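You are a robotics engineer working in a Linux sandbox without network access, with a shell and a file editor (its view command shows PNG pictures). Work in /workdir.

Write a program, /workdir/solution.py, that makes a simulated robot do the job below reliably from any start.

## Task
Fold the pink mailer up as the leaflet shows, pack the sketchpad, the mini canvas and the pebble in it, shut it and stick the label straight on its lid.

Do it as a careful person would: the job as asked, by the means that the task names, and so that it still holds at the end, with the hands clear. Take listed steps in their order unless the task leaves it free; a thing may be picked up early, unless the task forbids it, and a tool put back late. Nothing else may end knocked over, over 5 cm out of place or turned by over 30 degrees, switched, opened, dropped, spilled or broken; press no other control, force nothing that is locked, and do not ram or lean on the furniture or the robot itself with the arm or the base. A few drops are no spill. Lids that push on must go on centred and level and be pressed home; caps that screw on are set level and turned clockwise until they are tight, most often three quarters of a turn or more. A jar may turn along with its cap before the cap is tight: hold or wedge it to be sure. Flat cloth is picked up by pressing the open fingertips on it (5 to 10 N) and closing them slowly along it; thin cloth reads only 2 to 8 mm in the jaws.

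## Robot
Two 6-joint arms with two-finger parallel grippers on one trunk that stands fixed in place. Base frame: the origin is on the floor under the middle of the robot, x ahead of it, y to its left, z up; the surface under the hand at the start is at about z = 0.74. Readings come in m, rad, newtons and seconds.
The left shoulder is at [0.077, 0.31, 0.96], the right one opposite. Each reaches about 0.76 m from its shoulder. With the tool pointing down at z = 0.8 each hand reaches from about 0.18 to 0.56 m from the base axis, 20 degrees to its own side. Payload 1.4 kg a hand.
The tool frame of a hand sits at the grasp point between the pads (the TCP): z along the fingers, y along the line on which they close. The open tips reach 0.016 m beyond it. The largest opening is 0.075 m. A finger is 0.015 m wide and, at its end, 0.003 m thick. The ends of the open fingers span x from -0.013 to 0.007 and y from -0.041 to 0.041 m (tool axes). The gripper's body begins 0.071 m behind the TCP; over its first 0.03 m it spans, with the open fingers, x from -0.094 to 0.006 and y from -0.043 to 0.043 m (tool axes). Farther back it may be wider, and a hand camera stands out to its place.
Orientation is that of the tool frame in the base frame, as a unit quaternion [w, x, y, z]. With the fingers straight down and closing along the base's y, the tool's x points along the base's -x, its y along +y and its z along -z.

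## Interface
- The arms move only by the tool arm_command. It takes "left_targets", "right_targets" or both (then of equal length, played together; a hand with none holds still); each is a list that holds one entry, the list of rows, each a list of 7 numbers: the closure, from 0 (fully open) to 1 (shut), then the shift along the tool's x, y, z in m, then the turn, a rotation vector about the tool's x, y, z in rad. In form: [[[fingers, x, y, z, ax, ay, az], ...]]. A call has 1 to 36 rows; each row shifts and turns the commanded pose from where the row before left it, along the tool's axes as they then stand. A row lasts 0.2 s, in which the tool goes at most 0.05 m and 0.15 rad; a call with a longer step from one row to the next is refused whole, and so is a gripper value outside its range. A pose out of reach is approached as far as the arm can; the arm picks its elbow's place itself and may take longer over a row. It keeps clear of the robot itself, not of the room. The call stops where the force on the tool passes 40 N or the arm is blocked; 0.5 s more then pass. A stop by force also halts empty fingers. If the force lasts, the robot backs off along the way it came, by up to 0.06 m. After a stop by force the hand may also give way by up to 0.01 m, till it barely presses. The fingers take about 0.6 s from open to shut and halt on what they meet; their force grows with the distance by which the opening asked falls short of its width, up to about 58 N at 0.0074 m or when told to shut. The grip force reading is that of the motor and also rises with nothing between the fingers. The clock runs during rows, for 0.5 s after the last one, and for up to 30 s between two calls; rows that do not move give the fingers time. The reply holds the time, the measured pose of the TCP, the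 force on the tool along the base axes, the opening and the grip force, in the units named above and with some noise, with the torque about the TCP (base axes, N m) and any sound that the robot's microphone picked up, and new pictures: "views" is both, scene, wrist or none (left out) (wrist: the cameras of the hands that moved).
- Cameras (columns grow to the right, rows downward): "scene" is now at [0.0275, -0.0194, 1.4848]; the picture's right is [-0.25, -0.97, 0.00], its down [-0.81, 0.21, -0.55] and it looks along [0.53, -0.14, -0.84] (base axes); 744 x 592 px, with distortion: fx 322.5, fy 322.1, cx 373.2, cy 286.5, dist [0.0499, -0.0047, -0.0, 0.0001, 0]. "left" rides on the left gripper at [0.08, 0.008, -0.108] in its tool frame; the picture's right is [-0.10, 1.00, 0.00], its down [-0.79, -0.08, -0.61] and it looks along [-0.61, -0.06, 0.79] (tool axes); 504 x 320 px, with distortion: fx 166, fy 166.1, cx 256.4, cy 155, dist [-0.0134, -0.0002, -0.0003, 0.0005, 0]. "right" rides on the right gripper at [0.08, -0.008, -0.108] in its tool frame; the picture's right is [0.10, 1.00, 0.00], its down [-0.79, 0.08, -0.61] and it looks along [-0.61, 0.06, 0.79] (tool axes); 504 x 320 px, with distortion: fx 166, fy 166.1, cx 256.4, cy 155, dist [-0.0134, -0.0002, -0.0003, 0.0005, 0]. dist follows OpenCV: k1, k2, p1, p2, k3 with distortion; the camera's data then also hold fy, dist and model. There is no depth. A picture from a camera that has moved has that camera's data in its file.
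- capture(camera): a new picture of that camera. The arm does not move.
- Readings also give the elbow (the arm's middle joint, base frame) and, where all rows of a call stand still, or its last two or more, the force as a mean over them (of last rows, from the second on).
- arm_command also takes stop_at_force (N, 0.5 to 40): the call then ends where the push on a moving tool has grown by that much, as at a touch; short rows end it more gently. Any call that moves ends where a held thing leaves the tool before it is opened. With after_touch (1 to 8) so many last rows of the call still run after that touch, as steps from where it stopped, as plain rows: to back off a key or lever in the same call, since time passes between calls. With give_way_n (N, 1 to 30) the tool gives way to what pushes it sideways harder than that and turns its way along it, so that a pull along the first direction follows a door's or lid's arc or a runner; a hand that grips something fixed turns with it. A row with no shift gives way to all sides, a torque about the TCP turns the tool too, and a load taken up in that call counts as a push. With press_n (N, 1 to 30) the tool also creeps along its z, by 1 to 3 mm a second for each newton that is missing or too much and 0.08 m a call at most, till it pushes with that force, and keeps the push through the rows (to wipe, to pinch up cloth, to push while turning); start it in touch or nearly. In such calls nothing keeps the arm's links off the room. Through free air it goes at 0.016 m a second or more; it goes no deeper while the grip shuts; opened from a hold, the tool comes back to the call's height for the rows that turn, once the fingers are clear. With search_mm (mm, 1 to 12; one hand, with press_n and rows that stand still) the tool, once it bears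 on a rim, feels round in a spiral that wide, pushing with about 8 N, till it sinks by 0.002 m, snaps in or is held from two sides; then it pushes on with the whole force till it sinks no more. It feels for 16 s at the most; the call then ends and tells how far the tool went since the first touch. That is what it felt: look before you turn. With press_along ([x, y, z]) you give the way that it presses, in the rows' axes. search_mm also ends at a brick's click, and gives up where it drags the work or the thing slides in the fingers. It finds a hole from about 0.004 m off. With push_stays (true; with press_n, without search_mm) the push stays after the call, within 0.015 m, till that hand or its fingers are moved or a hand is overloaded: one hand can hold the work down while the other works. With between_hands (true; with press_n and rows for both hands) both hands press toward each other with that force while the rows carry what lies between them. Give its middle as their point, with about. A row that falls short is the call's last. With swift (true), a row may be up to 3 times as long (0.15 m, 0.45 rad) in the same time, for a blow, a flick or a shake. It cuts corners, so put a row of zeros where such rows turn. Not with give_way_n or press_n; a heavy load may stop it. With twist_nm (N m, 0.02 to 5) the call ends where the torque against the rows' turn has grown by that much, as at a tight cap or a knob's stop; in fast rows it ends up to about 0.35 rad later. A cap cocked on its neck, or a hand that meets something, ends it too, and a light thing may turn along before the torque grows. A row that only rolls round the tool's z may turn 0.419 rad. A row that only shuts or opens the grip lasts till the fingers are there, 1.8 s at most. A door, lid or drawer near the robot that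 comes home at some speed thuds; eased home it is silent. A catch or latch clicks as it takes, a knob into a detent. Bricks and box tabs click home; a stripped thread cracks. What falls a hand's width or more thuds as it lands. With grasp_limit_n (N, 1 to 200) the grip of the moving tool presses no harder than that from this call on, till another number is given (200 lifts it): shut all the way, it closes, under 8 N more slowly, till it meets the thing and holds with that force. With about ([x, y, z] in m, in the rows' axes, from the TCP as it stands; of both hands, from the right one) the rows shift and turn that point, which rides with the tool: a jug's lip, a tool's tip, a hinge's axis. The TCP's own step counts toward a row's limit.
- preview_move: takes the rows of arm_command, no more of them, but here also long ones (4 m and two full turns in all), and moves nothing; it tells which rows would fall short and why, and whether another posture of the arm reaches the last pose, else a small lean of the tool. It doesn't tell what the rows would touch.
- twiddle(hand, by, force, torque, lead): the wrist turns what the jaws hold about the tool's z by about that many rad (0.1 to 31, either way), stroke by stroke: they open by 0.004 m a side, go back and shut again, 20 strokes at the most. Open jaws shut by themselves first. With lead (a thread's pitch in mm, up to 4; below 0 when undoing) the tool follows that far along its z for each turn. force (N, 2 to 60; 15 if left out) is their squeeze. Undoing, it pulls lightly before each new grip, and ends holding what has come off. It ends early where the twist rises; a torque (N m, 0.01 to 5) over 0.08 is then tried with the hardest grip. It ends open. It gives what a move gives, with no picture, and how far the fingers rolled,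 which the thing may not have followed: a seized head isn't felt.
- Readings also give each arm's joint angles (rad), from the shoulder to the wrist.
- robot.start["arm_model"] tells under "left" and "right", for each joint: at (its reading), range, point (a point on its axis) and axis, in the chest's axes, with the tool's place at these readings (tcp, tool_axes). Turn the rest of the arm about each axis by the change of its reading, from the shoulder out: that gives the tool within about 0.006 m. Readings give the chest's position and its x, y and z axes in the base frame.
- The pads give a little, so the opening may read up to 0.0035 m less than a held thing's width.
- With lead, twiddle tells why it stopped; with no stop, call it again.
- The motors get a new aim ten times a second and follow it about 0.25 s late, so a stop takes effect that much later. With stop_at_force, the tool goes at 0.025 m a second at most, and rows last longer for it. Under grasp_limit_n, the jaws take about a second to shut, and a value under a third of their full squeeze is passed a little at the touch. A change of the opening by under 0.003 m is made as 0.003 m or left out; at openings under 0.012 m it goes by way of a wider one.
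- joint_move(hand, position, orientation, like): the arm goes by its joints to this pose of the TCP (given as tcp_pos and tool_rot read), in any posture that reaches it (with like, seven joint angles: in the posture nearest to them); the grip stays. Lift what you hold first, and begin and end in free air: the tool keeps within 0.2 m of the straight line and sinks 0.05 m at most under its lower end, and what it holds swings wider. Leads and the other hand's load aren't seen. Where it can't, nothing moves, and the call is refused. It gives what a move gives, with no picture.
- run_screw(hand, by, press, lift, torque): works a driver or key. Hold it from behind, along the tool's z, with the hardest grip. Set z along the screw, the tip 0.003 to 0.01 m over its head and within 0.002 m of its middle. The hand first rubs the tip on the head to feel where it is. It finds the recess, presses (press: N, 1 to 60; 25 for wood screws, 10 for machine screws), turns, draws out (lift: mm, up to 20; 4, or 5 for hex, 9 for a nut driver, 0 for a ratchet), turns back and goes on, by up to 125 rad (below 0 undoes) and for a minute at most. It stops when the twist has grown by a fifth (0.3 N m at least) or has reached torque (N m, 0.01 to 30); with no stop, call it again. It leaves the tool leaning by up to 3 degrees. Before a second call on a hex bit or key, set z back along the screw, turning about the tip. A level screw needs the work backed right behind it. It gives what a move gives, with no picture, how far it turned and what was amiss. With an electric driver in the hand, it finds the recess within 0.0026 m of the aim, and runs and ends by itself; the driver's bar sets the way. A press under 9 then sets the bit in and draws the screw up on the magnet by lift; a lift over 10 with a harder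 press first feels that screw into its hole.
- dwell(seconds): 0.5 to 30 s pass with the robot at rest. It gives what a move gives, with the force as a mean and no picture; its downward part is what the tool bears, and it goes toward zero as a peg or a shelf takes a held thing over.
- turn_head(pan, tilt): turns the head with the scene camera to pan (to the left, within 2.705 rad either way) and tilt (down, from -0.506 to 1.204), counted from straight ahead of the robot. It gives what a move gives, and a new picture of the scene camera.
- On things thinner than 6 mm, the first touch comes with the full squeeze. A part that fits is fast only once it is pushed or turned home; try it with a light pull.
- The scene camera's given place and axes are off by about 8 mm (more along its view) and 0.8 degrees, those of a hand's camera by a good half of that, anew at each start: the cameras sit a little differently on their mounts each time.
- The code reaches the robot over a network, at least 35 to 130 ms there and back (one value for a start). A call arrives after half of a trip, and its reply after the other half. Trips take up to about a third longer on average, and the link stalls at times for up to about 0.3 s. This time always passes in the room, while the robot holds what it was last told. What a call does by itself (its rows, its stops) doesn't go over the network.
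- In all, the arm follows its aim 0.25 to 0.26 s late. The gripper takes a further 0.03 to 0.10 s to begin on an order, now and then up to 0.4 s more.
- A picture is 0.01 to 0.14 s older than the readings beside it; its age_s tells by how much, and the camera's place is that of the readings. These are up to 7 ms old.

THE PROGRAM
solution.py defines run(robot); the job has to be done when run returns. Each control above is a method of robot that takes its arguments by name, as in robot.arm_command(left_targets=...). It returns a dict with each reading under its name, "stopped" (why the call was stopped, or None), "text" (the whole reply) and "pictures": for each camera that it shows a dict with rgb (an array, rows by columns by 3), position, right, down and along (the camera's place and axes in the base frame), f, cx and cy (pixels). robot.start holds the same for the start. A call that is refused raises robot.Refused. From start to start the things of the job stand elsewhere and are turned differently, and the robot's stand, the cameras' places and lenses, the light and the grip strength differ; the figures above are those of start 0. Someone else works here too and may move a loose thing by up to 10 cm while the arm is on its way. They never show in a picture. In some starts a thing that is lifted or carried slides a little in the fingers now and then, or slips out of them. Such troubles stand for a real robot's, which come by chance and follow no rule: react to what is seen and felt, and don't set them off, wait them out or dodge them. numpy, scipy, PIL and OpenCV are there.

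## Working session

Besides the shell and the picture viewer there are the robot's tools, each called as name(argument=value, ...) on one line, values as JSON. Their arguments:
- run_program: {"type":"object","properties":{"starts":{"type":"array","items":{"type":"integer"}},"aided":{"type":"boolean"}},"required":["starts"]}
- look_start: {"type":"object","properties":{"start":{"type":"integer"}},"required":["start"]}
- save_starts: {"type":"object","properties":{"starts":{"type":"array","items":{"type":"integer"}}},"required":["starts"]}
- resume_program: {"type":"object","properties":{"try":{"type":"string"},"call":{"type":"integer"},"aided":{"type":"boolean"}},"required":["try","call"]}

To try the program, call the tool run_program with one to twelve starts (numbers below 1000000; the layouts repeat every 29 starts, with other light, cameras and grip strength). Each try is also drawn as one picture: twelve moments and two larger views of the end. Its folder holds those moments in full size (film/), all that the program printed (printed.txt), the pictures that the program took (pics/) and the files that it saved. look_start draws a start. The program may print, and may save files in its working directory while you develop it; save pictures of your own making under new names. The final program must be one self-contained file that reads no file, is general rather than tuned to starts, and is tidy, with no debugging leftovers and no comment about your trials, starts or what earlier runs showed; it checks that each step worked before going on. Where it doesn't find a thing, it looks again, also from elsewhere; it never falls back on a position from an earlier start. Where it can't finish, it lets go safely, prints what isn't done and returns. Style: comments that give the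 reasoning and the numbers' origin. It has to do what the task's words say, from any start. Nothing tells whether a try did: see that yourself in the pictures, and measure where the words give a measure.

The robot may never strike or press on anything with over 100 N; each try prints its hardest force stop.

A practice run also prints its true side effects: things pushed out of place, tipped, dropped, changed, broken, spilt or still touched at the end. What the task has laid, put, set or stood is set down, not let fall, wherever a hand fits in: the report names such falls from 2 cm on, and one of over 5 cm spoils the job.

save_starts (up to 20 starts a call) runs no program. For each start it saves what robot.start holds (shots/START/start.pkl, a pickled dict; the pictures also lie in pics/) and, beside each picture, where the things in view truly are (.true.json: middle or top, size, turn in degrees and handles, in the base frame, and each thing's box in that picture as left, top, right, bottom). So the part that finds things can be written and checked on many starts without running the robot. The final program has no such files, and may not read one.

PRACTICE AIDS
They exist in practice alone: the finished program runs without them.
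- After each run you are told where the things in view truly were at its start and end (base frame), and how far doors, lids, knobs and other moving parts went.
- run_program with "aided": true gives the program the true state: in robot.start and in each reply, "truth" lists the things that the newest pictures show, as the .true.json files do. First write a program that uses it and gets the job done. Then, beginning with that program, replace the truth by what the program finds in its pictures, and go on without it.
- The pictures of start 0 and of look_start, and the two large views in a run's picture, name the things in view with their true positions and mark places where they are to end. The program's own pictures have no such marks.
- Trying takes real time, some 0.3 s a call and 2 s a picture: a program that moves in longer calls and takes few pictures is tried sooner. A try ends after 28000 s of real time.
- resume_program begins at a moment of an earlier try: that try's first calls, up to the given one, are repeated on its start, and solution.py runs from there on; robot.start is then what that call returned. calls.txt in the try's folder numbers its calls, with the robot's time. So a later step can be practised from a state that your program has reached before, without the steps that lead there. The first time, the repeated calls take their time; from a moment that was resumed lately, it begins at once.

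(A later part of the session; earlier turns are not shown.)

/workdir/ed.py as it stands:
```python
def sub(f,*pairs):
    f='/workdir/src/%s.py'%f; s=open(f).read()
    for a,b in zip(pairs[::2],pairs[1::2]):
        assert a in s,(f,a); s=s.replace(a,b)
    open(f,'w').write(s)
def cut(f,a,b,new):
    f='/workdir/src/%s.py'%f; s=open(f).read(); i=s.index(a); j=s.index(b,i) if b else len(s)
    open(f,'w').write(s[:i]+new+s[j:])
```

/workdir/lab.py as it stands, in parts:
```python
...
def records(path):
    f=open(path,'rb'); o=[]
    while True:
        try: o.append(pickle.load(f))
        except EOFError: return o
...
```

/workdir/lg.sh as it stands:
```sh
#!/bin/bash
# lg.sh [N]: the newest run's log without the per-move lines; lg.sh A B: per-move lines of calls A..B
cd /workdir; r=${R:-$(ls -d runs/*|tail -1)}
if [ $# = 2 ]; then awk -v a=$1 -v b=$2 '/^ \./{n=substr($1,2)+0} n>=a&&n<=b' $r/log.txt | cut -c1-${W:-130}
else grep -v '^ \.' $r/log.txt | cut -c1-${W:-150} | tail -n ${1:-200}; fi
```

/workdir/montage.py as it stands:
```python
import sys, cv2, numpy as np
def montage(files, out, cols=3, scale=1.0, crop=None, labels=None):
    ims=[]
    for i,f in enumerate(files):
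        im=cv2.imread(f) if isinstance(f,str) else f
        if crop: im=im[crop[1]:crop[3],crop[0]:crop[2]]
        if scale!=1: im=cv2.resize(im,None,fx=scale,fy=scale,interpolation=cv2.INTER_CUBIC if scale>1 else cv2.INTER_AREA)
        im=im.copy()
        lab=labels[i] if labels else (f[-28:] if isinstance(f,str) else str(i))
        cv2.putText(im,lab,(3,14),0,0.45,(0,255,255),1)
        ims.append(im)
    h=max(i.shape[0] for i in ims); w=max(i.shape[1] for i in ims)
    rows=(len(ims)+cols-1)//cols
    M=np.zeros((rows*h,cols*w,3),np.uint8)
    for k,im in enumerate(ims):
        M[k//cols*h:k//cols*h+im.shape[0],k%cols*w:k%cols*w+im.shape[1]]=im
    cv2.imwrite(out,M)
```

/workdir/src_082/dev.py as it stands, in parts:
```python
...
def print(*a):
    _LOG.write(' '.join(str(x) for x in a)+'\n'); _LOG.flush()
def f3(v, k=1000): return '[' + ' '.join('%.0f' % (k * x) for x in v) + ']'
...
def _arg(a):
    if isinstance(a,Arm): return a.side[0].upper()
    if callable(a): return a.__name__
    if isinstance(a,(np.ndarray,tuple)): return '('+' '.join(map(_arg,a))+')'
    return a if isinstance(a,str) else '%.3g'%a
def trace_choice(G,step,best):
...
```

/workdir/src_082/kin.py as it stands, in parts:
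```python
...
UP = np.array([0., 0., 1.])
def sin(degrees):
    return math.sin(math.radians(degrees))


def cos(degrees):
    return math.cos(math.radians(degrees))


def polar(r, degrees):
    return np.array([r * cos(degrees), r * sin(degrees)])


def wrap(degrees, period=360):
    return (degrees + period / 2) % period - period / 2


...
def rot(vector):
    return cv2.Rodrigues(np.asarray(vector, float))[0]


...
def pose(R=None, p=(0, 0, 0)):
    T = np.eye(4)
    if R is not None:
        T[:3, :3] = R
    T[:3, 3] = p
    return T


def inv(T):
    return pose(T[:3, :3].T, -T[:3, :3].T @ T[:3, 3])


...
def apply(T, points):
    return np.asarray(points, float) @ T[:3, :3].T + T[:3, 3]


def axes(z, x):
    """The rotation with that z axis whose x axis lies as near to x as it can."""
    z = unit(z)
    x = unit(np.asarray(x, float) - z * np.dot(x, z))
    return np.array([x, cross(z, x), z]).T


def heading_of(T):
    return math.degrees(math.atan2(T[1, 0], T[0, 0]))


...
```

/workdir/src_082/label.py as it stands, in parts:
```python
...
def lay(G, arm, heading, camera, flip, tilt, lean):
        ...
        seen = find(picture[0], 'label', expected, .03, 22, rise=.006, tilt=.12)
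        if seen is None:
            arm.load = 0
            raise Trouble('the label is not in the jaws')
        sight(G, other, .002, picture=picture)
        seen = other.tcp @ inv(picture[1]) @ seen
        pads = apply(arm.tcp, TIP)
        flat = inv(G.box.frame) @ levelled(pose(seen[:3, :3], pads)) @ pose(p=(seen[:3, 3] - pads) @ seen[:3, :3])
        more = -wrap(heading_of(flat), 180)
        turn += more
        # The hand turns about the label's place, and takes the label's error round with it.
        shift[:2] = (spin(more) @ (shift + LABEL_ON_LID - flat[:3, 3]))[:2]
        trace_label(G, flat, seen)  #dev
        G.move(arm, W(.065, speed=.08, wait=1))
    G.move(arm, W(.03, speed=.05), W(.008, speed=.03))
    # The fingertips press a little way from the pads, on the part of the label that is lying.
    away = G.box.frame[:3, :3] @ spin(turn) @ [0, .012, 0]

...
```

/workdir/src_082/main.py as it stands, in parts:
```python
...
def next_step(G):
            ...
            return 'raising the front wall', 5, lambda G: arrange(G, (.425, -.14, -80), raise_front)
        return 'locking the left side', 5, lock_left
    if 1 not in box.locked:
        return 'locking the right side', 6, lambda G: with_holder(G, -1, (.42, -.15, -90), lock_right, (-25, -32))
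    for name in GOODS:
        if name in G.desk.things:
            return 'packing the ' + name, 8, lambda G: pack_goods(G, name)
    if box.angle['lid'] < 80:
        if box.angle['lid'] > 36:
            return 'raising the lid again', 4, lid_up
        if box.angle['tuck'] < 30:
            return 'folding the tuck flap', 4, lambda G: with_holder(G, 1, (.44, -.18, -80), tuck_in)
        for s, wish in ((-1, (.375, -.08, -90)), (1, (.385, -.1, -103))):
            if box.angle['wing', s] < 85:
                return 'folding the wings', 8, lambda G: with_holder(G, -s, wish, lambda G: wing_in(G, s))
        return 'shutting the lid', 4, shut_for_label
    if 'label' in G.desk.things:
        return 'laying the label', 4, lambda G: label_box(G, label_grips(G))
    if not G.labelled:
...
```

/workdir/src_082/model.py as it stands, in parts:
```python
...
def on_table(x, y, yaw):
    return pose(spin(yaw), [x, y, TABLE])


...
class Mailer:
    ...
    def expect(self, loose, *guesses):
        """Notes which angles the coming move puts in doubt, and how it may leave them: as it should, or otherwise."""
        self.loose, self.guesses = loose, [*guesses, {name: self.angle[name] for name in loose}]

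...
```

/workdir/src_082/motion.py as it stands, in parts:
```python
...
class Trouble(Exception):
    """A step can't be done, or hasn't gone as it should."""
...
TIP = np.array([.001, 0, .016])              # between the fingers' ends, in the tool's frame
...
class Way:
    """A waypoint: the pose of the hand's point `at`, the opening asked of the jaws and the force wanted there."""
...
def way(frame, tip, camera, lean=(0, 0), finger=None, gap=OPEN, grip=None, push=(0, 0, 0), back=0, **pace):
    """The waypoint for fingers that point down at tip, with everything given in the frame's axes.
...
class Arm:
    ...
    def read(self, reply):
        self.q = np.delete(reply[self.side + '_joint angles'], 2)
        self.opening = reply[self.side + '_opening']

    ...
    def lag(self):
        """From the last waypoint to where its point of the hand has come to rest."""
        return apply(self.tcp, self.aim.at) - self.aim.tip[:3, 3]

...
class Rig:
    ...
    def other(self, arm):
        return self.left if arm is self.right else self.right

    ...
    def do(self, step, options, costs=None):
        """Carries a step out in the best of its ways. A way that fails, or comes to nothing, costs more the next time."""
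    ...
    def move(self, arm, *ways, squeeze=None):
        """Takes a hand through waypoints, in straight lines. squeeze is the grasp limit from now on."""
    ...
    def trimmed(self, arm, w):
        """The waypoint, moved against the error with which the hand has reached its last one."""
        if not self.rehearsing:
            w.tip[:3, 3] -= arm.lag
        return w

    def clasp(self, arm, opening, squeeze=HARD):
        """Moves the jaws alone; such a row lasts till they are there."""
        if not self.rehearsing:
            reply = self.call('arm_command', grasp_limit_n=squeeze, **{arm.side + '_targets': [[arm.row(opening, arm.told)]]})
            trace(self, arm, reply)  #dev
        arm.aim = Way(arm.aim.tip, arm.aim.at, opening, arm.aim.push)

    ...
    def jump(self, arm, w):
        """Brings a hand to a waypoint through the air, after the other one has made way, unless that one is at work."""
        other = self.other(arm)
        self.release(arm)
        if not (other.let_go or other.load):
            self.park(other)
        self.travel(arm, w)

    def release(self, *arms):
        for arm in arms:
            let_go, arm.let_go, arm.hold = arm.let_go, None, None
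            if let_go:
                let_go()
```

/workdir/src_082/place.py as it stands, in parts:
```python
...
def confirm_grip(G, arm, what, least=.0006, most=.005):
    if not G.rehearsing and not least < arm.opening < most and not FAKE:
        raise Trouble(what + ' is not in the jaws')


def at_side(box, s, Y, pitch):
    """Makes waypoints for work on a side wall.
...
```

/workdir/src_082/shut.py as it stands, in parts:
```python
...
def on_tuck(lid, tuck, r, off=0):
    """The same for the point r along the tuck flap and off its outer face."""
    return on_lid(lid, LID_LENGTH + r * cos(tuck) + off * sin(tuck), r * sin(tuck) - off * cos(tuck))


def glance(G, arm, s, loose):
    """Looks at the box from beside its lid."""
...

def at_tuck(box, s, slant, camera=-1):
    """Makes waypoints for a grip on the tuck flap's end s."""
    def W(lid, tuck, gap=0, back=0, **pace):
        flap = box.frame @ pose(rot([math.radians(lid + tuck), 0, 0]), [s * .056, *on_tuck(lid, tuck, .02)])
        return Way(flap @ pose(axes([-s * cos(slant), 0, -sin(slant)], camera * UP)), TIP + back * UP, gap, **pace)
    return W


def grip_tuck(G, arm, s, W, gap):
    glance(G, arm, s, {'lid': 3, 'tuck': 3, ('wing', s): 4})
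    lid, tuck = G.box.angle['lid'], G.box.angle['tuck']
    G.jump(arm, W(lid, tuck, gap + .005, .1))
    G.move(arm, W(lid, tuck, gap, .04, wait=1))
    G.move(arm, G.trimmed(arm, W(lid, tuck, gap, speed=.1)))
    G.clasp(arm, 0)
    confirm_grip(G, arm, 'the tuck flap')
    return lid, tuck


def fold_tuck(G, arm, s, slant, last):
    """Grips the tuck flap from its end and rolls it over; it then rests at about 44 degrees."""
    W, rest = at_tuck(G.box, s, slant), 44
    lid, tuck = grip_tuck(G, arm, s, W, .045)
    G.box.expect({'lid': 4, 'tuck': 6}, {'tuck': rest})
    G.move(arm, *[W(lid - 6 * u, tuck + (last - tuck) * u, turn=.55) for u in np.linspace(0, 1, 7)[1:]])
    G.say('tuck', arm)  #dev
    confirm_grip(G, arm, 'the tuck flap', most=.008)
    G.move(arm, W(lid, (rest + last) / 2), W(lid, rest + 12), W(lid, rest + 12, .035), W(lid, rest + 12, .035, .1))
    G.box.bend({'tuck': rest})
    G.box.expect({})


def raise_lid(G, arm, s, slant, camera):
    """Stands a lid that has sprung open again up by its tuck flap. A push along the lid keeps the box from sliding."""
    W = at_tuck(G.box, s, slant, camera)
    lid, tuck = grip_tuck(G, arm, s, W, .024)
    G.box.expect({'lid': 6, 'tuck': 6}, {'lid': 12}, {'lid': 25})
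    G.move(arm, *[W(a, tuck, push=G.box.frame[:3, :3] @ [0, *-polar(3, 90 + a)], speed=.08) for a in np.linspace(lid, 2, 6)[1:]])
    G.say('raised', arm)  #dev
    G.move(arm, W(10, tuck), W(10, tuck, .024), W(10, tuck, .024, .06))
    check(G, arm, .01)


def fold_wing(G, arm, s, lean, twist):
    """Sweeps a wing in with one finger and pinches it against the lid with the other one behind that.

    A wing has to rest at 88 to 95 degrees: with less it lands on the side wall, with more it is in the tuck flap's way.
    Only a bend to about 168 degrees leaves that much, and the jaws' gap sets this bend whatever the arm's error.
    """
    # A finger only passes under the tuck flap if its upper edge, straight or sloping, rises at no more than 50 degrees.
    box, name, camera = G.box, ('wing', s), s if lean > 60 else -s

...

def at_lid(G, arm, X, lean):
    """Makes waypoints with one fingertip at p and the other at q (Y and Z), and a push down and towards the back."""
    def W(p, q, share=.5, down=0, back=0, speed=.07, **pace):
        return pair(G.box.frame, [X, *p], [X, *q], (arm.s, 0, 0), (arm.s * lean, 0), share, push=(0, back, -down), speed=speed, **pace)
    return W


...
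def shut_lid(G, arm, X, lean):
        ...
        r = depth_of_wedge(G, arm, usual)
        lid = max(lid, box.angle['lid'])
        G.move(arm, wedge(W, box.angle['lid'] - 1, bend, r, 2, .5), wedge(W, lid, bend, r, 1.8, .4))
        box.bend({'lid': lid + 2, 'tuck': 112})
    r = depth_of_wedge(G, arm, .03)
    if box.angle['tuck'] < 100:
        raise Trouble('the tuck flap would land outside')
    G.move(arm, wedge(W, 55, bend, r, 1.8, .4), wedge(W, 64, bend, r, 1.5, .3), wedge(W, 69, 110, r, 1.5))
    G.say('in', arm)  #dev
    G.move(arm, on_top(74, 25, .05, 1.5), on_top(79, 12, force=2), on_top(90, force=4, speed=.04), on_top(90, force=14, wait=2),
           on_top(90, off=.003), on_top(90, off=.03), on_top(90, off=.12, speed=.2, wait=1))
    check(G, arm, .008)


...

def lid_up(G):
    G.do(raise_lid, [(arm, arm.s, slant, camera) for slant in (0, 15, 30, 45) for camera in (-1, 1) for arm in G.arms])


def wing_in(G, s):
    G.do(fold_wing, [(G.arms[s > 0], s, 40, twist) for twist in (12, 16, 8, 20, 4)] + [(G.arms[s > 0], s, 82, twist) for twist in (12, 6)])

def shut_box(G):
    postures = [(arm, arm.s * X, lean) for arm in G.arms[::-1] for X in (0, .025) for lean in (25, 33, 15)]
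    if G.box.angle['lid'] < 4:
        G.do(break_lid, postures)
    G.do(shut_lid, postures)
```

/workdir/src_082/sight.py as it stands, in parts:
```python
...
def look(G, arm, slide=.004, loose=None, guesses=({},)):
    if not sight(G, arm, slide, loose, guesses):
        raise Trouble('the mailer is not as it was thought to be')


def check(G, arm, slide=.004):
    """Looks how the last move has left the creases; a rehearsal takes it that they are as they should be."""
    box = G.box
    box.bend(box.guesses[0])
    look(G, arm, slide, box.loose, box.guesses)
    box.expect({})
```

```bash
cd /workdir && sed -n 225,441p src/fold.py
```

```text
        G.move(arm, *[V(a, push=downward(6), turn=.5) for a in np.linspace(start, bend, 5)[1:]])
        G.say('stroke', arm)  #dev
        if final:
            G.need(bend, 85, 96, 'the strokes are too short')
            box.bend({name: bend - 6})
            arm.let_go = lambda: G.move(arm, V(bend - 4), V(bend - 4, 0, True), V(bend - 4, .05, True), W(90, -25, .1, True))
            return
        G.move(arm, *[V(a, push=downward(3)) for a in np.linspace(bend, rest + 2, 3)[1:]], V(rest), V(rest, 0, True))
        box.bend({name: rest})
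        if not keep and (rest > 40 or stroke == 3):
            G.need(rest, 25, 40, 'the strokes are too short')
            G.move(arm, V(rest, .03, True), W(rest, -5, .06, True, wait=1))
            return check(G, arm, .006)
        sight(G, arm, loose=loose)
    raise Trouble('the back wall does not come upright')


def hold_ear(G, arm, s, pitch):
    """Takes the upright back wall over by its other ear."""
    def W(wall, *height_and_jaws, inwards=0, **pace):
        w = on_ear(G.box, s, 1, wall, pitch + 90 - wall, *height_and_jaws, **pace)
        w.tip[:3, 3] -= s * inwards * G.box.frame[:3, 0]
        return w

    # A side flap that has been rolled in vain hangs over the ears, and the outer finger pushes it aside from within.
    overhang = G.box.angle['outer', s] > 38
    G.jump(arm, W(90, .07 + .025 * overhang, True, inwards=.045 * overhang, wait=1))
    # An ear that leans out may have pressed the side flap down.
    look(G, arm, .006, {'front': 3, 'back': 4, ear(1, s): 5, ('outer', s): 5, 'lid': 3}, [{}, {('outer', s): 5}])
    wall = G.box.angle['back']
    G.move(arm, W(wall, .034, True, inwards=.045 * overhang), W(wall, .034, True, speed=.06), W(wall, 0, True, speed=.08), W(wall, wait=1))
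    confirm_grip(G, arm, 'the ear')
    G.move(arm, W(95, push=downward(10)))
    G.box.bend({'back': 89, ('outer', s): min(G.box.angle['outer', s], 28)})
    arm.let_go = lambda: G.move(arm, W(91), W(91, 0, True), W(91, .09, True))


def capture(G, arm, s, tilt):
    """Holds both walls upright with one hand, its fingertips on the top edges of the two ears of one side.

    One fingertip presses squarely on the front ear's edge, which lets it drag the front wall up to its stop. The other one
    then lands on the back ear. An ear's edge is level for 32 mm from its wall, and each tip keeps to the middle of that.
    """
    box, gap = G.box, OPEN - .004

    def edge(t, wall):
        out = .022 * cos(box.angle[ear(t, s)]) * np.interp(wall, (70, 92), (1, .4))
        return np.r_[s * (.0905 + out), on_wall(t, wall, .022, .061)]

    def W(a, b, wall=92, **pace):
        # The hand leans away from the other one at first, but not at the end, where its wrist would ride up on the lid.
        return pair(box.frame, a, b, (s, 0, 0), (s * np.interp(wall, (45, 80), (12, tilt)), 0), **pace)

    def V(wall, off=0, force=0, up=0, **pace):
        normal, along = np.r_[0, polar(1, 180 - wall)], np.r_[0, polar(1, 90 - wall)]
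        p = edge(-1, wall) + off * normal + up * UP
        return W(p, p + np.r_[0, polar(gap, 6)], wall, push=.04 * max(0, wall - start) * along - force * normal, **pace)

    start = box.angle['front']
    G.jump(arm, V(start, .012, up=.03, wait=1))
    look(G, arm, loose={'front': 4, 'back': 3, ear(-1, s): 4, ear(1, s): 4, ('outer', -s): 6})
    start = box.angle['front']
    G.move(arm, V(start, .012, speed=.08, wait=1))
    G.move(arm, G.trimmed(arm, V(start, speed=.04)), V(start + 3, force=4, speed=.03), V(start + 15, force=8, speed=.05),
           *[V(wall, force=9, speed=.06) for wall in np.linspace(start + 15, 94, 4)[1:]])
    G.say('one', arm)  #dev
    # A finger that has missed the edge sinks by as much as it was to push, or is held back by the wall.
    if not G.rehearsing and (arm.lag[2] < -.006 or length(arm.lag) > .016) and not FAKE:
        raise Trouble('the finger has slipped off the front ear')
    a, across = edge(-1, 92), np.array([0, 1, 0])
    G.move(arm, W(a, a + gap * across, share=.2, push=(0, 2, -14), turn=.3), W(a, a + gap * across, share=.5, push=(0, 1, -20), wait=1),
           # At its stop the front wall leans in by 2 degrees, and would catch the inner wall on its top edge.
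           W(a - .004 * across, a + gap * across, share=.5, push=downward(20), wait=1))
    G.say('two', arm)  #dev
    box.bend({'front': 89, 'back': 90})
    box.expect({}, {}, {('outer', -s): 42}, {'back': 46}, {'front': 45})
    arm.let_go = lambda: withdraw(G, arm, OPEN, .08)


def roll_side(G, arm, s, pitch, lean, low_lean):
    """Raises an outer wall, rolls the inner one over the ears, and pushes it down till its tabs click into the base."""
    box, W = G.box, at_side(G.box, s, -.015, pitch)
    flap = ('outer', s), ('top', s), ('inner', s)

    def inner_tip(p, gap, lean, *push, **pace):
        return W(p, p - polar(gap, lean), *push, **pace)

    def outer_tip(q, gap, lean, *push, **pace):
        return W(q + polar(gap, lean), q, *push, **pace)

    def under(outer, off=0, force=0, **pace):
        # While the wall is flatter than the fingers, their side lifts its upper edge; later their tips push on its face.
        tilt = np.interp(outer, (30, 100), (low_lean, 25))
        normal, reach = min(tilt, 90 - outer), np.interp(outer, (40, 80), (low_lean / 1800, .014))
        inwards, Z = on_outer(outer) + polar(reach, normal - 90) - polar(np.interp(outer, (40, 60), (.008, .004)) + off, normal)
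        return inner_tip((inwards, max(Z, .006)), .001, tilt, force, outer - 90, grip=0, **pace)

    def across(Z, gap, force=0, lean=0, inwards=.0034, **pace):
        return outer_tip((inwards, Z) - polar(gap / 2, lean), gap, lean, force, share=.5, **pace)

    def on_ridge(Z, force=0, **pace):
        return across(Z, .003, force, 0 if s in box.locked else 6, .0075, **pace)

    def level():
        return .016 if G.rehearsing else apply(arm.tcp, TIP)[2] - TABLE

    def hear_click():
        if 'click' in G.heard and s not in box.locked:
            box.locked = (*box.locked, s)
            box.bend({**dict.fromkeys((*flap, ear(-1, s), ear(1, s)), 90), 'front': 88, 'back': 88, 'lid': 0})
            box.expect({'front': 3, 'back': 3, 'lid': 3})
            G.release(G.other(arm))
            G.park(G.other(arm))

    G.heard = ''
    G.jump(arm, inner_tip((-.08, .085), .04, lean - 6, wait=1))
    look(G, arm, .004, {'front': 5, 'back': 7, 'lid': 2, flap[0]: 6, flap[1]: 4, flap[2]: 6}, box.guesses)
    if min(box.angle['front'], box.angle['back']) < 72:
        raise Trouble('the walls have fallen back')
    box.expect(dict.fromkeys(flap, 8), *[dict(zip(flap, angles)) for angles in ((49, 55, 58), (49, 56, 34), (90, 73, 106), (45, 50, 15))])
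    start = box.angle[flap[0]]
    if start < 38:
        # The shut fingers lift the outer wall from below and bend it past upright, so that it comes to rest half up.
        G.move(arm, inner_tip((-.078, .045), .001, low_lean), under(start, .014, speed=.08), under(start, .004, speed=.04),
               *[under(outer, force=3, speed=.08) for outer in np.linspace(start, 102, 6)[1:]],
               under(70), under(45, .002), inner_tip((-.06, .05), .001, low_lean))
    if rolled(box.angle, s):
        G.move(arm, across(.095, .034, lean=10), across(.05, .034, lean=3), across(.018, .034, lean=3, speed=.08, wait=1))
    else:
        # One finger pushes the outer wall up and the other one the inner wall over; the hand turns upright and goes down.
        G.move(arm, inner_tip((-.043, .075), .044, lean - 2, wait=1), *[
            outer_tip(on_outer(outer, r, off), gap, tilt, *push, speed=.08) for outer, r, off, gap, tilt, *push in (
                (50, .056, .006, .044, lean - 2, 2, 20), (70, .052, .002, .044, 38, 4, 10), (90, .05, .0015, .038, 35, 5, 20),
                (90, .044, .002, .036, 14, 4, 60), (90, .03, .002, .036, 3, 5, 90))],
               outer_tip((-.002, .017), .034, 4, 5, speed=.06, wait=2))
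    # The tabs rub over the base on their way to the slots. They only get there if the jaws shut low down and don't push.
    Z = level()
    G.move(arm, outer_tip((-.002, Z), .034, 3))
    if Z < .045:
        G.move(arm, across(Z - .002, SIDE_WALL, grip=0, wait=3), squeeze=HARD)
    G.say('shut', arm)  #dev
    upright = G.rehearsing or .005 < arm.opening < .0115 or FAKE
    for squeeze in (10, 6):
        if upright and 'click' not in G.heard:
            # Jaws that are eased slide down, and their friction takes the inner wall along.
            Z = level()
            G.move(arm, across(Z, SIDE_WALL, grip=0), across(Z - .005, SIDE_WALL, 20, grip=0, wait=2), squeeze=squeeze)
    Z = level()
    G.move(arm, across(Z, SIDE_WALL, grip=arm.grip), across(Z, .022, wait=1))
    hear_click()
    G.move(arm, across(max(Z, .045), .022), across(.083, .022, lean=10), squeeze=HARD)
    if upright:
        # The tabs catch with the wall's top still 7 degrees short of level, and 20 N on it take them the rest of the way.
        G.move(arm, on_ridge(.078, wait=1))
        G.move(arm, G.trimmed(arm, on_ridge(.069, speed=.04)), on_ridge(.067, 20, wait=2), on_ridge(.07), on_ridge(.09))
        G.heard += 'click' * (G.rehearsing or FAKE)
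        hear_click()
    G.move(arm, outer_tip((-.025, .115), .04, 10, share=.5, wait=1))
    if sight(G, arm, .006, box.loose, box.guesses):
        box.expect({})


EAR_PITCHES = (-33, -38, -43, -27)
ROLL_LEANS = (44, 44), (36, 36), (36, 16)   # the last is for where the feeder stands close beside the flap


def raise_front(G):
    G.do(raise_wall, [(G.right, 1, -1, first, last, False) for first, last in ((-35, 25), (-30, 25), (-25, 25), (-20, 25), (-25, 18))])


def roll_left(G):
    G.do(roll_side, [(G.left, -1, pitch, *leans) for leans in ROLL_LEANS for pitch in (-25, -19, -31)])


def raise_back(G, place):
    """Stands the back wall up, and slides the blank to a place by it: with its lid upright it fits where it didn't."""
    G.do(hold_base, [(G.left, -.015, -.042, (-13, pitch)) for pitch in (-27, -33)])
    G.do(raise_wall, [(G.right, 1, 1, first, last, True) for first, last in ((25, -42), (25, -34), (18, -42), (32, -28))])
    if remoteness(place, G.box.place) > .25:
        slide(G, G.right, place)
        press(G, G.right, 6)
    G.do(hold_ear, [(G.left, -1, pitch) for pitch in EAR_PITCHES])


def close_left(G):
    """The walls only stay up once a side is locked, so the right hand keeps them up while the left one rolls its side."""
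    G.do(capture, [(G.right, 1, tilt) for tilt in (3, 6)])
    for _ in range(4):
        roll_left(G)
        if G.box.locked:
            return
    raise Trouble('the left side has not clicked')


def lock_left(G):
    def close_at(G, place):
        G.box.place = place
        G.box.bend({'back': 90, 'base': 0})
        weigh_place(G, G.box.frame)
        G.move(G.right, on_ear(G.box, 1, 1, 94, -38))
        G.right.let_go = lambda: None
        G.do(hold_ear, [(G.left, -1, pitch) for pitch in EAR_PITCHES])
        close_left(G)

    places, costs = places_near(G, (.39, -.12, -130))
    place, = G.choose(close_at, [(place,) for place in places[1:]], costs[1:])
    arrange(G, place, lambda G: raise_back(G, place))
    close_left(G)


def lock_right(G):
    if not hooked(G.box, 1):
        G.do(hook_flap, [(G.right, 1, pitch) for pitch in (-16, -8, -24, 0)])
    if hooked(G.box, 1) and not creased(G.box, 1):
        crease_side(G, 1, [G.right])
    if creased(G.box, 1):
        G.do(roll_side, [(G.right, 1, pitch, *leans) for leans in ROLL_LEANS for pitch in (-22, -30, -15)])
```

```bash
cd /workdir && python3 -c "
import cv2,numpy as np
a=[cv2.imread('runs/082_start35/look%03d.jpg'%n) for n in (469,471,473,475)]
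cv2.imwrite('m1.png',cv2.resize(np.vstack([np.hstack(a[:2]),np.hstack(a[2:])]),None,fx=.8,fy=.8,interpolation=cv2.INTER_AREA))
"; ls runs/082_start29/film | head -20; for s in 29 31 32 34 36 37 38 43 45; do grep -E "^(label flat|the label is|> lay|> peel)" runs/082_start$s/log.txt | cut -c1-130| tr '\n' ';'; echo; done
```

```text
00_0s.png
01_32s.png
02_63s.png
03_101s.png
04_149s.png
05_190s.png
06_275s.png
07_349s.png
08_492s.png
09_686s.png
10_768s.png
11_877s.png
> peel_and_lay L -30 -1 24 ease 0.49 the other arm ;> lay L -30 -1 0 35 42 ;label flat [18 1 126] -2.6 seen [13 -8 105] -8.3 tilt 41 true [11 -9 103] -8.0 40;label flat [20 1 127] 0.7 seen [16 -8 106] -5.0 tilt 40 true [13 -8 104] -5.0 40;the label is 4 mm from its place and turned by -6 degrees;
> peel_and_lay L -15 -1 24 ease 0.71 the other arm ;> lay L -15 -1 0 35 25 ease 0.89 the other arm ;label flat [18 5 129] -2.5 seen [16 -5 107] -5.4 tilt 40 true [14 -6 105] -5.0 41;label flat [21 -0 128] 0.6 seen [19 -10 106] -2.5 tilt 40 true [18 -12 104] -2.0 40;the label is 8 mm from its place and turned by -3 degrees;
> lay_down 44 0.49 0.27 -120 ease 0.59 the table's edge ;> peel_and_lay L 90 -1 24 ease 0.43 out of reach ;> lay L 90 -1 180 20 25 ease 0.79 out of reach ;label flat [13 -6 127] 4.0 seen [11 -5 119] 5.5 tilt 23 true [9 -5 117] 6.0 22;label flat [18 8 134] 0.7 seen [15 9 126] 2.7 tilt 23 true [14 9 125] 3.0 23;the label is 2 mm from its place and turned by 3 degrees;
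> peel_and_lay L -15 -1 15 ease 0.77 the other arm ;> lay L -15 -1 0 35 25 ease 0.87 the other arm ;label flat [15 3 128] -1.4 seen [13 -5 108] -4.5 tilt 41 true [13 -6 106] -4.0 41;label flat [19 1 130] 0.7 seen [17 -7 110] -2.4 tilt 40 true [18 -9 107] -2.0 41;the label is 5 mm from its place and turned by -3 degrees;
> peel_and_lay L -30 -1 24 ease 0.71 out of reach ;> lay L -30 -1 0 35 42 ;label flat [13 6 126] -0.5 seen [9 -2 104] -6.3 tilt 40 true [7 -2 102] -6.0 40;label flat [23 1 127] -0.2 seen [19 -7 104] -6.1 tilt 40 true [18 -8 102] -5.0 41;the label is 2 mm from its place and turned by -4 degrees;
> peel_and_lay L -30 -1 15 ease 0.72 the other arm ;> lay L -30 -1 0 35 25 ease 0.72 the other arm ;label flat [21 1 126] 0.1 seen [17 -7 105] -5.8 tilt 41 true [14 -9 101] -7.0 41;label flat [22 2 125] 0.2 seen [17 -8 104] -5.8 tilt 41 true [14 -9 101] -6.0 41;the label is 4 mm from its place and turned by -4 degrees;
> peel_and_lay L -15 -1 15 ease 0.75 a joint ends ;> lay L -15 -1 0 35 42 ease 0.86 a joint ends ;label flat [19 4 130] -0.3 seen [16 -5 110] -4.0 tilt 40 true [15 -7 106] -4.0 41;label flat [19 -3 125] -0.5 seen [17 -12 104] -4.3 tilt 41 true [16 -14 101] -4.0 41;the label is 5 mm from its place and turned by -3 degrees;
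> peel_and_lay L -15 -1 15 ease 0.75 the trunk ;> lay L -15 -1 0 35 25 ease 0.75 the trunk ;label flat [15 4 129] 0.1 seen [13 -5 107] -3.3 tilt 40 true [9 -7 105] -3.0 41;label flat [22 -2 128] 0.6 seen [20 -11 107] -3.0 tilt 41 true [17 -12 103] -3.0 41;the label is 4 mm from its place and turned by -3 degrees;
> peel_and_lay L 90 -1 24 ease 0.43 other things ;> lay L 90 -1 180 27 25 ;label flat [15 -5 134] -0.3 seen [10 -4 124] 1.2 tilt 33 true [9 -4 123] 1.0 33;label flat [19 2 132] 0.2 seen [15 3 122] 1.8 tilt 33 true [13 3 121] 2.0 33;the label is 4 mm from its place and turned by 2 degrees;
```

View /workdir/m1.png

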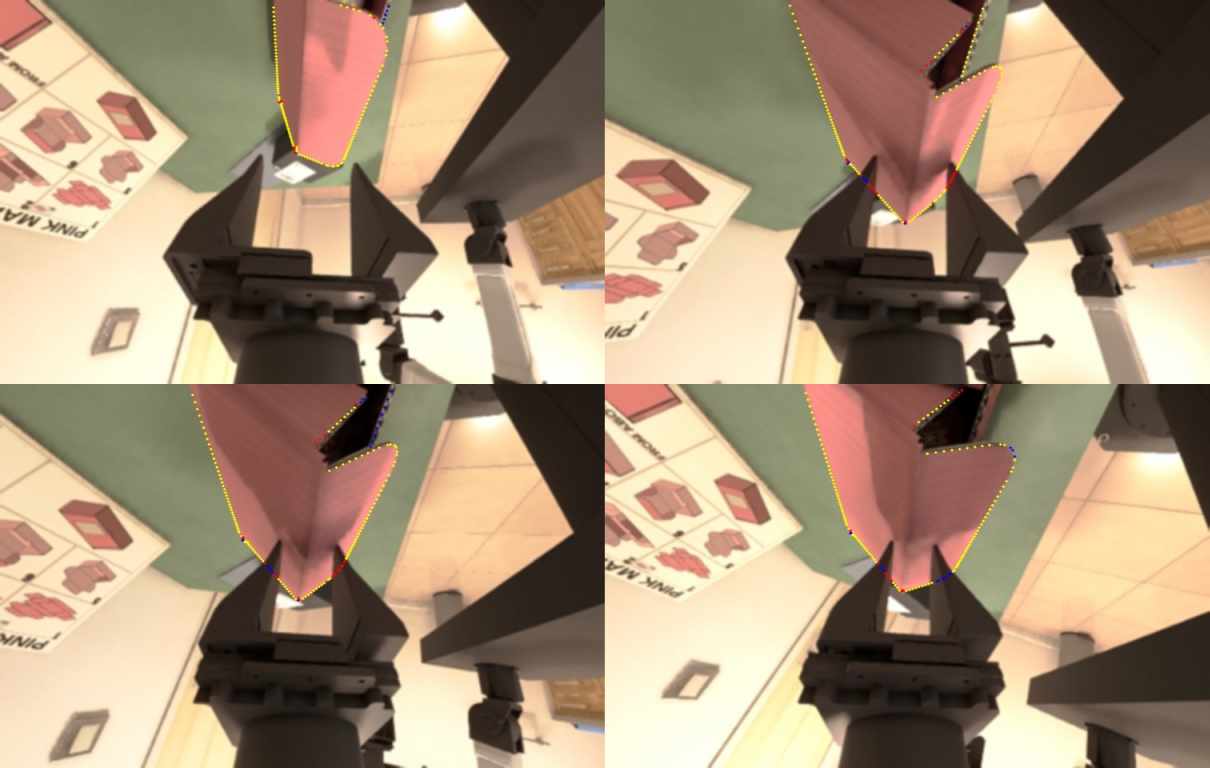

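```bash
cd /workdir && cat > an10.py <<'E'
from lab import *
for r in sorted(glob.glob('runs/%s_start*'%sys.argv[1]),key=lambda s:int(s.split('start')[1])):
    tr={}
    for n,_,_,d in records(r+'/rec.pkl'):
        for t in d.get('truth') or []: tr[t['name']]=t
    if 'label' not in tr: continue
    m=tr['pink mailer']; M=on_table(*m['centre'][:2],m['yaw']); l=tr['label']
    print(r[-2:],f3(apply(inv(M),l['centre'])),'%.0f'%wrap(l['yaw']-m['yaw'],180),l.get('tilt'),l.get('size'))
E
python3 an10.py 082; R=runs/082_start31 W=120 ./lg.sh 525 560 | cut -c1-100
```

```text
29 [19 -3 64] -6 2 [0.06, 0.085, 0.0]
31 [18 -8 64] -3 2 [0.06, 0.085, 0.0]
32 [18 2 64] 2 2 [0.06, 0.085, 0.0]
33 [-280 -43 81] 57 0 [0.06, 0.085, 0.0]
34 [21 -6 64] -4 2 [0.06, 0.085, 0.0]
35 [-283 -27 81] 46 0 [0.06, 0.085, 0.0]
36 [20 -1 64] -5 2 [0.06, 0.085, 0.0]
37 [17 -4 64] -5 2 [0.06, 0.085, 0.0]
38 [18 -6 64] -4 2 [0.06, 0.085, 0.0]
43 [19 -4 64] -5 2 [0.06, 0.085, 0.0]
44 [-387 -113 81] 85 0 [0.06, 0.085, 0.0]
45 [17 -3 64] 2 2 [0.06, 0.085, 0.0]
 .526 l [-213 -45 84] e [0 0 -1] [0 0 -0] F [0 1 1] g29.9/0 
 .527 l [-206 -10 84] e [-1 1 1] [0 0 -0] F [0 -1 -0] g29.9/0 
at label  dm[-2 -0 1] 
 .529 l [-205 -9 86] e [-0 3 3] [1 -1 0] F [-2 -6 4] g1.6/11 
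 .530 l [-206 -82 135] e [-2 -1 3] [1 0 0] F [-0 -0 -1] g0.5/6 
> lay L -15 -1 0 35 25 ease 0.89 the other arm 
 .531 l [15 -30 131] e [0 0 1] [0 -0 -0] F [-1 -0 -0] g0.5/6 
 .533 r [56 -3 173] e [1 -3 -2] [-1 -0 0] F [0 -1 0] g0.0/38 
find 534 label 0.83 [405 -116 848] -112 err[1 -1]-1
look534 r  155/7 dm[2 0 -0] d[-0 -0 1] h[0 -0 0]0.1 
label flat [18 5 129] -2.5 seen [16 -5 107] -5.4 tilt 40 true [14 -6 105] -5.0 41
 .536 l [20 -36 130] e [2 -1 -0] [0 0 -0] F [0 -0 0] g0.5/6 
find 537 label 0.74 [400 -118 846] -109 err[2 -1]-1
look537 r  152/7 dm[1 0 -0] d[-0 0 0] h[0 -0 0]0.1 
label flat [21 -0 128] 0.6 seen [19 -10 106] -2.5 tilt 40 true [18 -12 104] -2.0 40
 .539 l [18 -35 130] e [1 0 -0] [0 -0 -0] F [1 0 -0] g0.5/6 
 .541 l [18 -34 78] e [1 1 4] [1 -1 0] F [-2 -2 3] g0.5/6 
 .543 r [29 11 66] e [2 -1 0] [-0 -1 -0] F [0 -0 11] g0.0/38 
 .544 l [17 -33 78] e [-0 2 5] [1 -1 0] F [-1 -0 0] g11.4/0 
 .546 l [1 -103 126] e [-0 0 1] [0 -0 -0] F [2 1 -1] g11.4/0 
 .548 r [26 12 117] e [-1 0 2] [0 0 0] F [-0 1 -1] g0.0/38 
== pressing the label on | call 548 t 1143 real 1508 [415 -103 -106]
> smooth R 25 
 .549 l [-517 -345 233] e [-0 -1 3] [0 0 0] F [0 0 -1] g11.4/0 
 .550 r [20 -1 125] e [0 -1 -1] [-0 -0 0] F [-1 1 -0] g23.9/0 
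 .551 r [2 -2 72] e [2 -2 -4] [-0 -1 -0] F [1 -0 0] g23.9/0 
 .552 r [40 -2 74] e [0 -2 -2] [-0 -0 0] F [1 -1 -1] g63.7/0 
 .553 r [40 0 177] e [-0 0 2] [-0 0 -0] F [0 -0 -2] g74.6/0 
look554 r  161/10 dm[2 -1 -0] d[3 -4 -0] h[-0 0 0]0.1 lid=88(92)
find 555 label 0.70 [406 -122 805] -109 err[3 -1]-0
the label is 8 mm from its place and turned by -3 degrees
== None | call 555 t 1166 real 1527 [418 -107 -106]
 .556 r [420 -75 229] e [-0 -2 -1] [-0 -0 -0] F [1 -0 0] g74.6/0 
done
```

```bash
cd /workdir && cat ed.py && cat > e.py <<'E'
from ed import *
cut('shut','def raise_lid(','def fold_wing(','')
cut('shut','def at_lid(','def at_lid(','''def steady(G, arm, lean, pitch):
    """Presses on a side wall, or else the box would slide under the 2 N that the lid takes.

    The fingertips straddle the wall's outer edge, which finds it from 6 mm off and leaves the wing its way in.
    """
    def W(out, up, force=0, **pace):
        inner = np.array([.004 - out, .0662 + up])
        return at_side(G.box, arm.s, -.012, pitch)(inner, inner - polar(.008, lean), force, **pace)

    G.jump(arm, W(.03, .045, wait=1))
    look(G, arm, .008, {'lid': 4, 'tuck': 4, ('wing', arm.s): 3})
    G.move(arm, W(.002, .012, speed=.1, wait=1))
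    G.move(arm, G.trimmed(arm, W(0, .002, speed=.04)), W(0, 0, 15, wait=1))
    G.say('steady', arm)  #dev
    if not G.rehearsing and arm.lag[2] < -.009:
        raise Trouble('the fingers have slipped off the side wall')
    arm.let_go = lambda: G.move(arm, W(0, 0), W(.003, .01, speed=.05), W(.04, .05))


def raise_lid(G, arm, X, lean):
    """Pushes a lid that has sprung open again back by the tuck flap's edge; from upright it comes to rest at 20 degrees."""
    lid, tuck = G.box.angle['lid'], G.box.angle['tuck']

    def W(lid, force=0, off=0, up=0, **pace):
        Y, Z = on_tuck(lid, tuck, .0584) + [-.007 - off, up - .014]
        return way(G.box.frame, [X, Y, Z], (arm.s, 0, 0), (arm.s * lean, 5), gap=0, push=(0, force, 0), **pace)

    G.jump(arm, W(lid, 0, .015, .07, wait=1))
    G.box.expect({'lid': 6, 'tuck': 6}, {'lid': 18}, {'lid': 32})
    G.move(arm, W(lid, 0, .015, speed=.1), *[W(a, force, speed=.07) for a, force in zip(np.linspace(lid, -4, 5), (0, 1, 1.6, 2, 2.2))])
    G.say('raised', arm)  #dev
    G.move(arm, W(10, speed=.07), W(22, 0, .01, speed=.07), W(22, 0, .01, .07, wait=1))
    check(G, arm, .006)


''')
sub('shut','''def at_tuck(box, s, slant, camera=-1):
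    """Makes waypoints for a grip on the tuck flap's end s."""
    def W(lid, tuck, gap=0, back=0, **pace):
        flap = box.frame @ pose(rot([math.radians(lid + tuck), 0, 0]), [s * .056, *on_tuck(lid, tuck, .02)])
        return Way(flap @ pose(axes([-s * cos(slant), 0, -sin(slant)], camera * UP)), TIP + back * UP, gap, **pace)
    return W


def grip_tuck(G, arm, s, W, gap):
    glance(G, arm, s, {'lid': 3, 'tuck': 3, ('wing', s): 4})
    lid, tuck = G.box.angle['lid'], G.box.angle['tuck']
    G.jump(arm, W(lid, tuck, gap + .005, .1))
    G.move(arm, W(lid, tuck, gap, .04, wait=1))
    G.move(arm, G.trimmed(arm, W(lid, tuck, gap, speed=.1)))
    G.clasp(arm, 0)
    confirm_grip(G, arm, 'the tuck flap')
    return lid, tuck


''','','''    W, rest = at_tuck(G.box, s, slant), 44
    lid, tuck = grip_tuck(G, arm, s, W, .045)
''','''    def W(lid, tuck, gap=0, back=0, **pace):
        flap = G.box.frame @ pose(rot([math.radians(lid + tuck), 0, 0]), [s * .056, *on_tuck(lid, tuck, .02)])
        return Way(flap @ pose(axes([-s * cos(slant), 0, -sin(slant)], -UP)), TIP + back * UP, gap, **pace)

    glance(G, arm, s, {'lid': 3, 'tuck': 3, ('wing', s): 4})
    lid, tuck, rest = G.box.angle['lid'], G.box.angle['tuck'], 44
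    G.jump(arm, W(lid, tuck, .05, .1))
    G.move(arm, W(lid, tuck, .045, .04, wait=1))
    G.move(arm, G.trimmed(arm, W(lid, tuck, .045, speed=.1)))
    G.clasp(arm, 0)
    confirm_grip(G, arm, 'the tuck flap')
''',
'''    G.say('in', arm)  #dev
''','''    G.say('in', arm)  #dev
    G.release(G.other(arm))
''',
'''def lid_up(G):
    G.do(raise_lid, [(arm, arm.s, slant, camera) for slant in (0, 15, 30, 45) for camera in (-1, 1) for arm in G.arms])


''','')
s=open('src/shut.py').read()
s=s[:s.index('def shut_box(G):')]+'''def shut_with(G, arm, hold):
    """One hand shuts the lid, while the other one steadies the box if there is room for that."""
    postures = [(arm, arm.s * X, lean) for X in (0, .025) for lean in (25, 33, 15)]
    if hold:
        steady(G, G.other(arm), *hold)
    if G.box.angle['lid'] < 4:
        G.do(break_lid, postures)
    if hold and G.box.angle['lid'] > 23:
        G.do(raise_lid, postures)
    G.do(shut_lid, postures)


def shut_box(G):
    holds = [(38, -20), (38, -5), (48, -20), (32, -32), None]
    options = [(arm, hold) for hold in holds for arm in G.arms[::-1]]
    G.do(shut_with, options, [k / 20 + 1.5 * (hold is None) for k, (_, hold) in enumerate(options)])
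'''
open('src/shut.py','w').write(s)
sub('main','''        if box.angle['lid'] > 36:
            return 'raising the lid again', 4, lid_up
''','')
sub('label','''        more = -wrap(heading_of(flat), 180)
''','''        # Its lowest edge meets the lid first and keeps its heading from then on.
        more = -wrap(heading_of(inv(G.box.frame) @ seen), 180)
''')
sub('dev',"return a if isinstance(a,str) else","return str(a) if a is None or isinstance(a,str) else")
E
python3 e.py && cat dryall.sh mk.py && grep -n "G.jump(arm, W(.065" src/label.py
```

```text
def sub(f,*pairs):
    f='/workdir/src/%s.py'%f; s=open(f).read()
    for a,b in zip(pairs[::2],pairs[1::2]):
        assert a in s,(f,a); s=s.replace(a,b)
    open(f,'w').write(s)
def cut(f,a,b,new):
    f='/workdir/src/%s.py'%f; s=open(f).read(); i=s.index(a); j=s.index(b,i) if b else len(s)
    open(f,'w').write(s[:i]+new+s[j:])
#!/bin/bash
# dryall.sh [starts]: dry runs, one line each
cd /workdir; S=${@:-$(seq 0 19)}
echo $S | tr ' ' '\n' | xargs -P2 -I{} sh -c 'OMP_NUM_THREADS=1 OPENBLAS_NUM_THREADS=1 timeout 500 python3 dry.py {}'
for i in $S; do echo "$i: $(grep '^==' dry/$i/log.txt | tail -1 | cut -d'|' -f2 | cut -d'[' -f1) drags $(grep -c '^> drag\|^> carry' dry/$i/log.txt) routes $(grep -c ^ROUTE dry/$i/log.txt) minease $(grep -o 'ease [0-9.]* .*' dry/$i/log.txt | sort | head -1 | cut -c6-) | $(grep -v '^ \.\|^>\|^==\|^ROUTE' dry/$i/log.txt | tail -2 | tr '\n' ';' | cut -c1-130)"; done
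#!/usr/bin/env python3
"""mk.py [final] [from=RUN_startS:CALL] [stop=words] [say=0] [exp]"""
import sys,glob,pickle,base64,re,os,py_compile
os.chdir('/workdir'); opt=dict(a.split('=',1) if '=' in a else (a,1) for a in sys.argv[1:])
src=''.join(open('src/%s.py'%f).read() for f in 'kin model motion sight desk place fold pack shut label main'.split() if os.path.exists('src/%s.py'%f))
if 'final' in opt:
    src=''.join(l for l in src.splitlines(True) if not l.rstrip().endswith('#dev')).replace(' and not FAKE','').replace(' or FAKE','')
else:
    if 'exp' in opt: src+=open('exp.py').read()
    src+=open('src/dev.py').read()
    if 'stop' in opt: src+='STOP_AT=%r\n'%opt['stop']
    if 'lost' in opt: src+='LOST_MAX=%s\n'%opt['lost']
    if opt.get('say')=='0': src+='SAY=False\n'
    if 'from' in opt:
        r,n=opt['from'].split(':'); run=glob.glob('runs/%s*'%r)[0]; f=open(run+'/marks.pkl','rb'); got=None
        while True:
            try: m=pickle.load(f)
            except EOFError: break
            if m['n']==int(n): got=m
        src+='import base64\nSTATE=pickle.loads(base64.b64decode(%r))\n'%base64.b64encode(pickle.dumps(got)).decode()
        print('resume',run[5:],'call',got['n'],got['name'])
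open('solution.py','w').write(src); py_compile.compile('solution.py',doraise=True); print('built',len(src.splitlines()))
59:    G.jump(arm, W(.065, wait=1))
```

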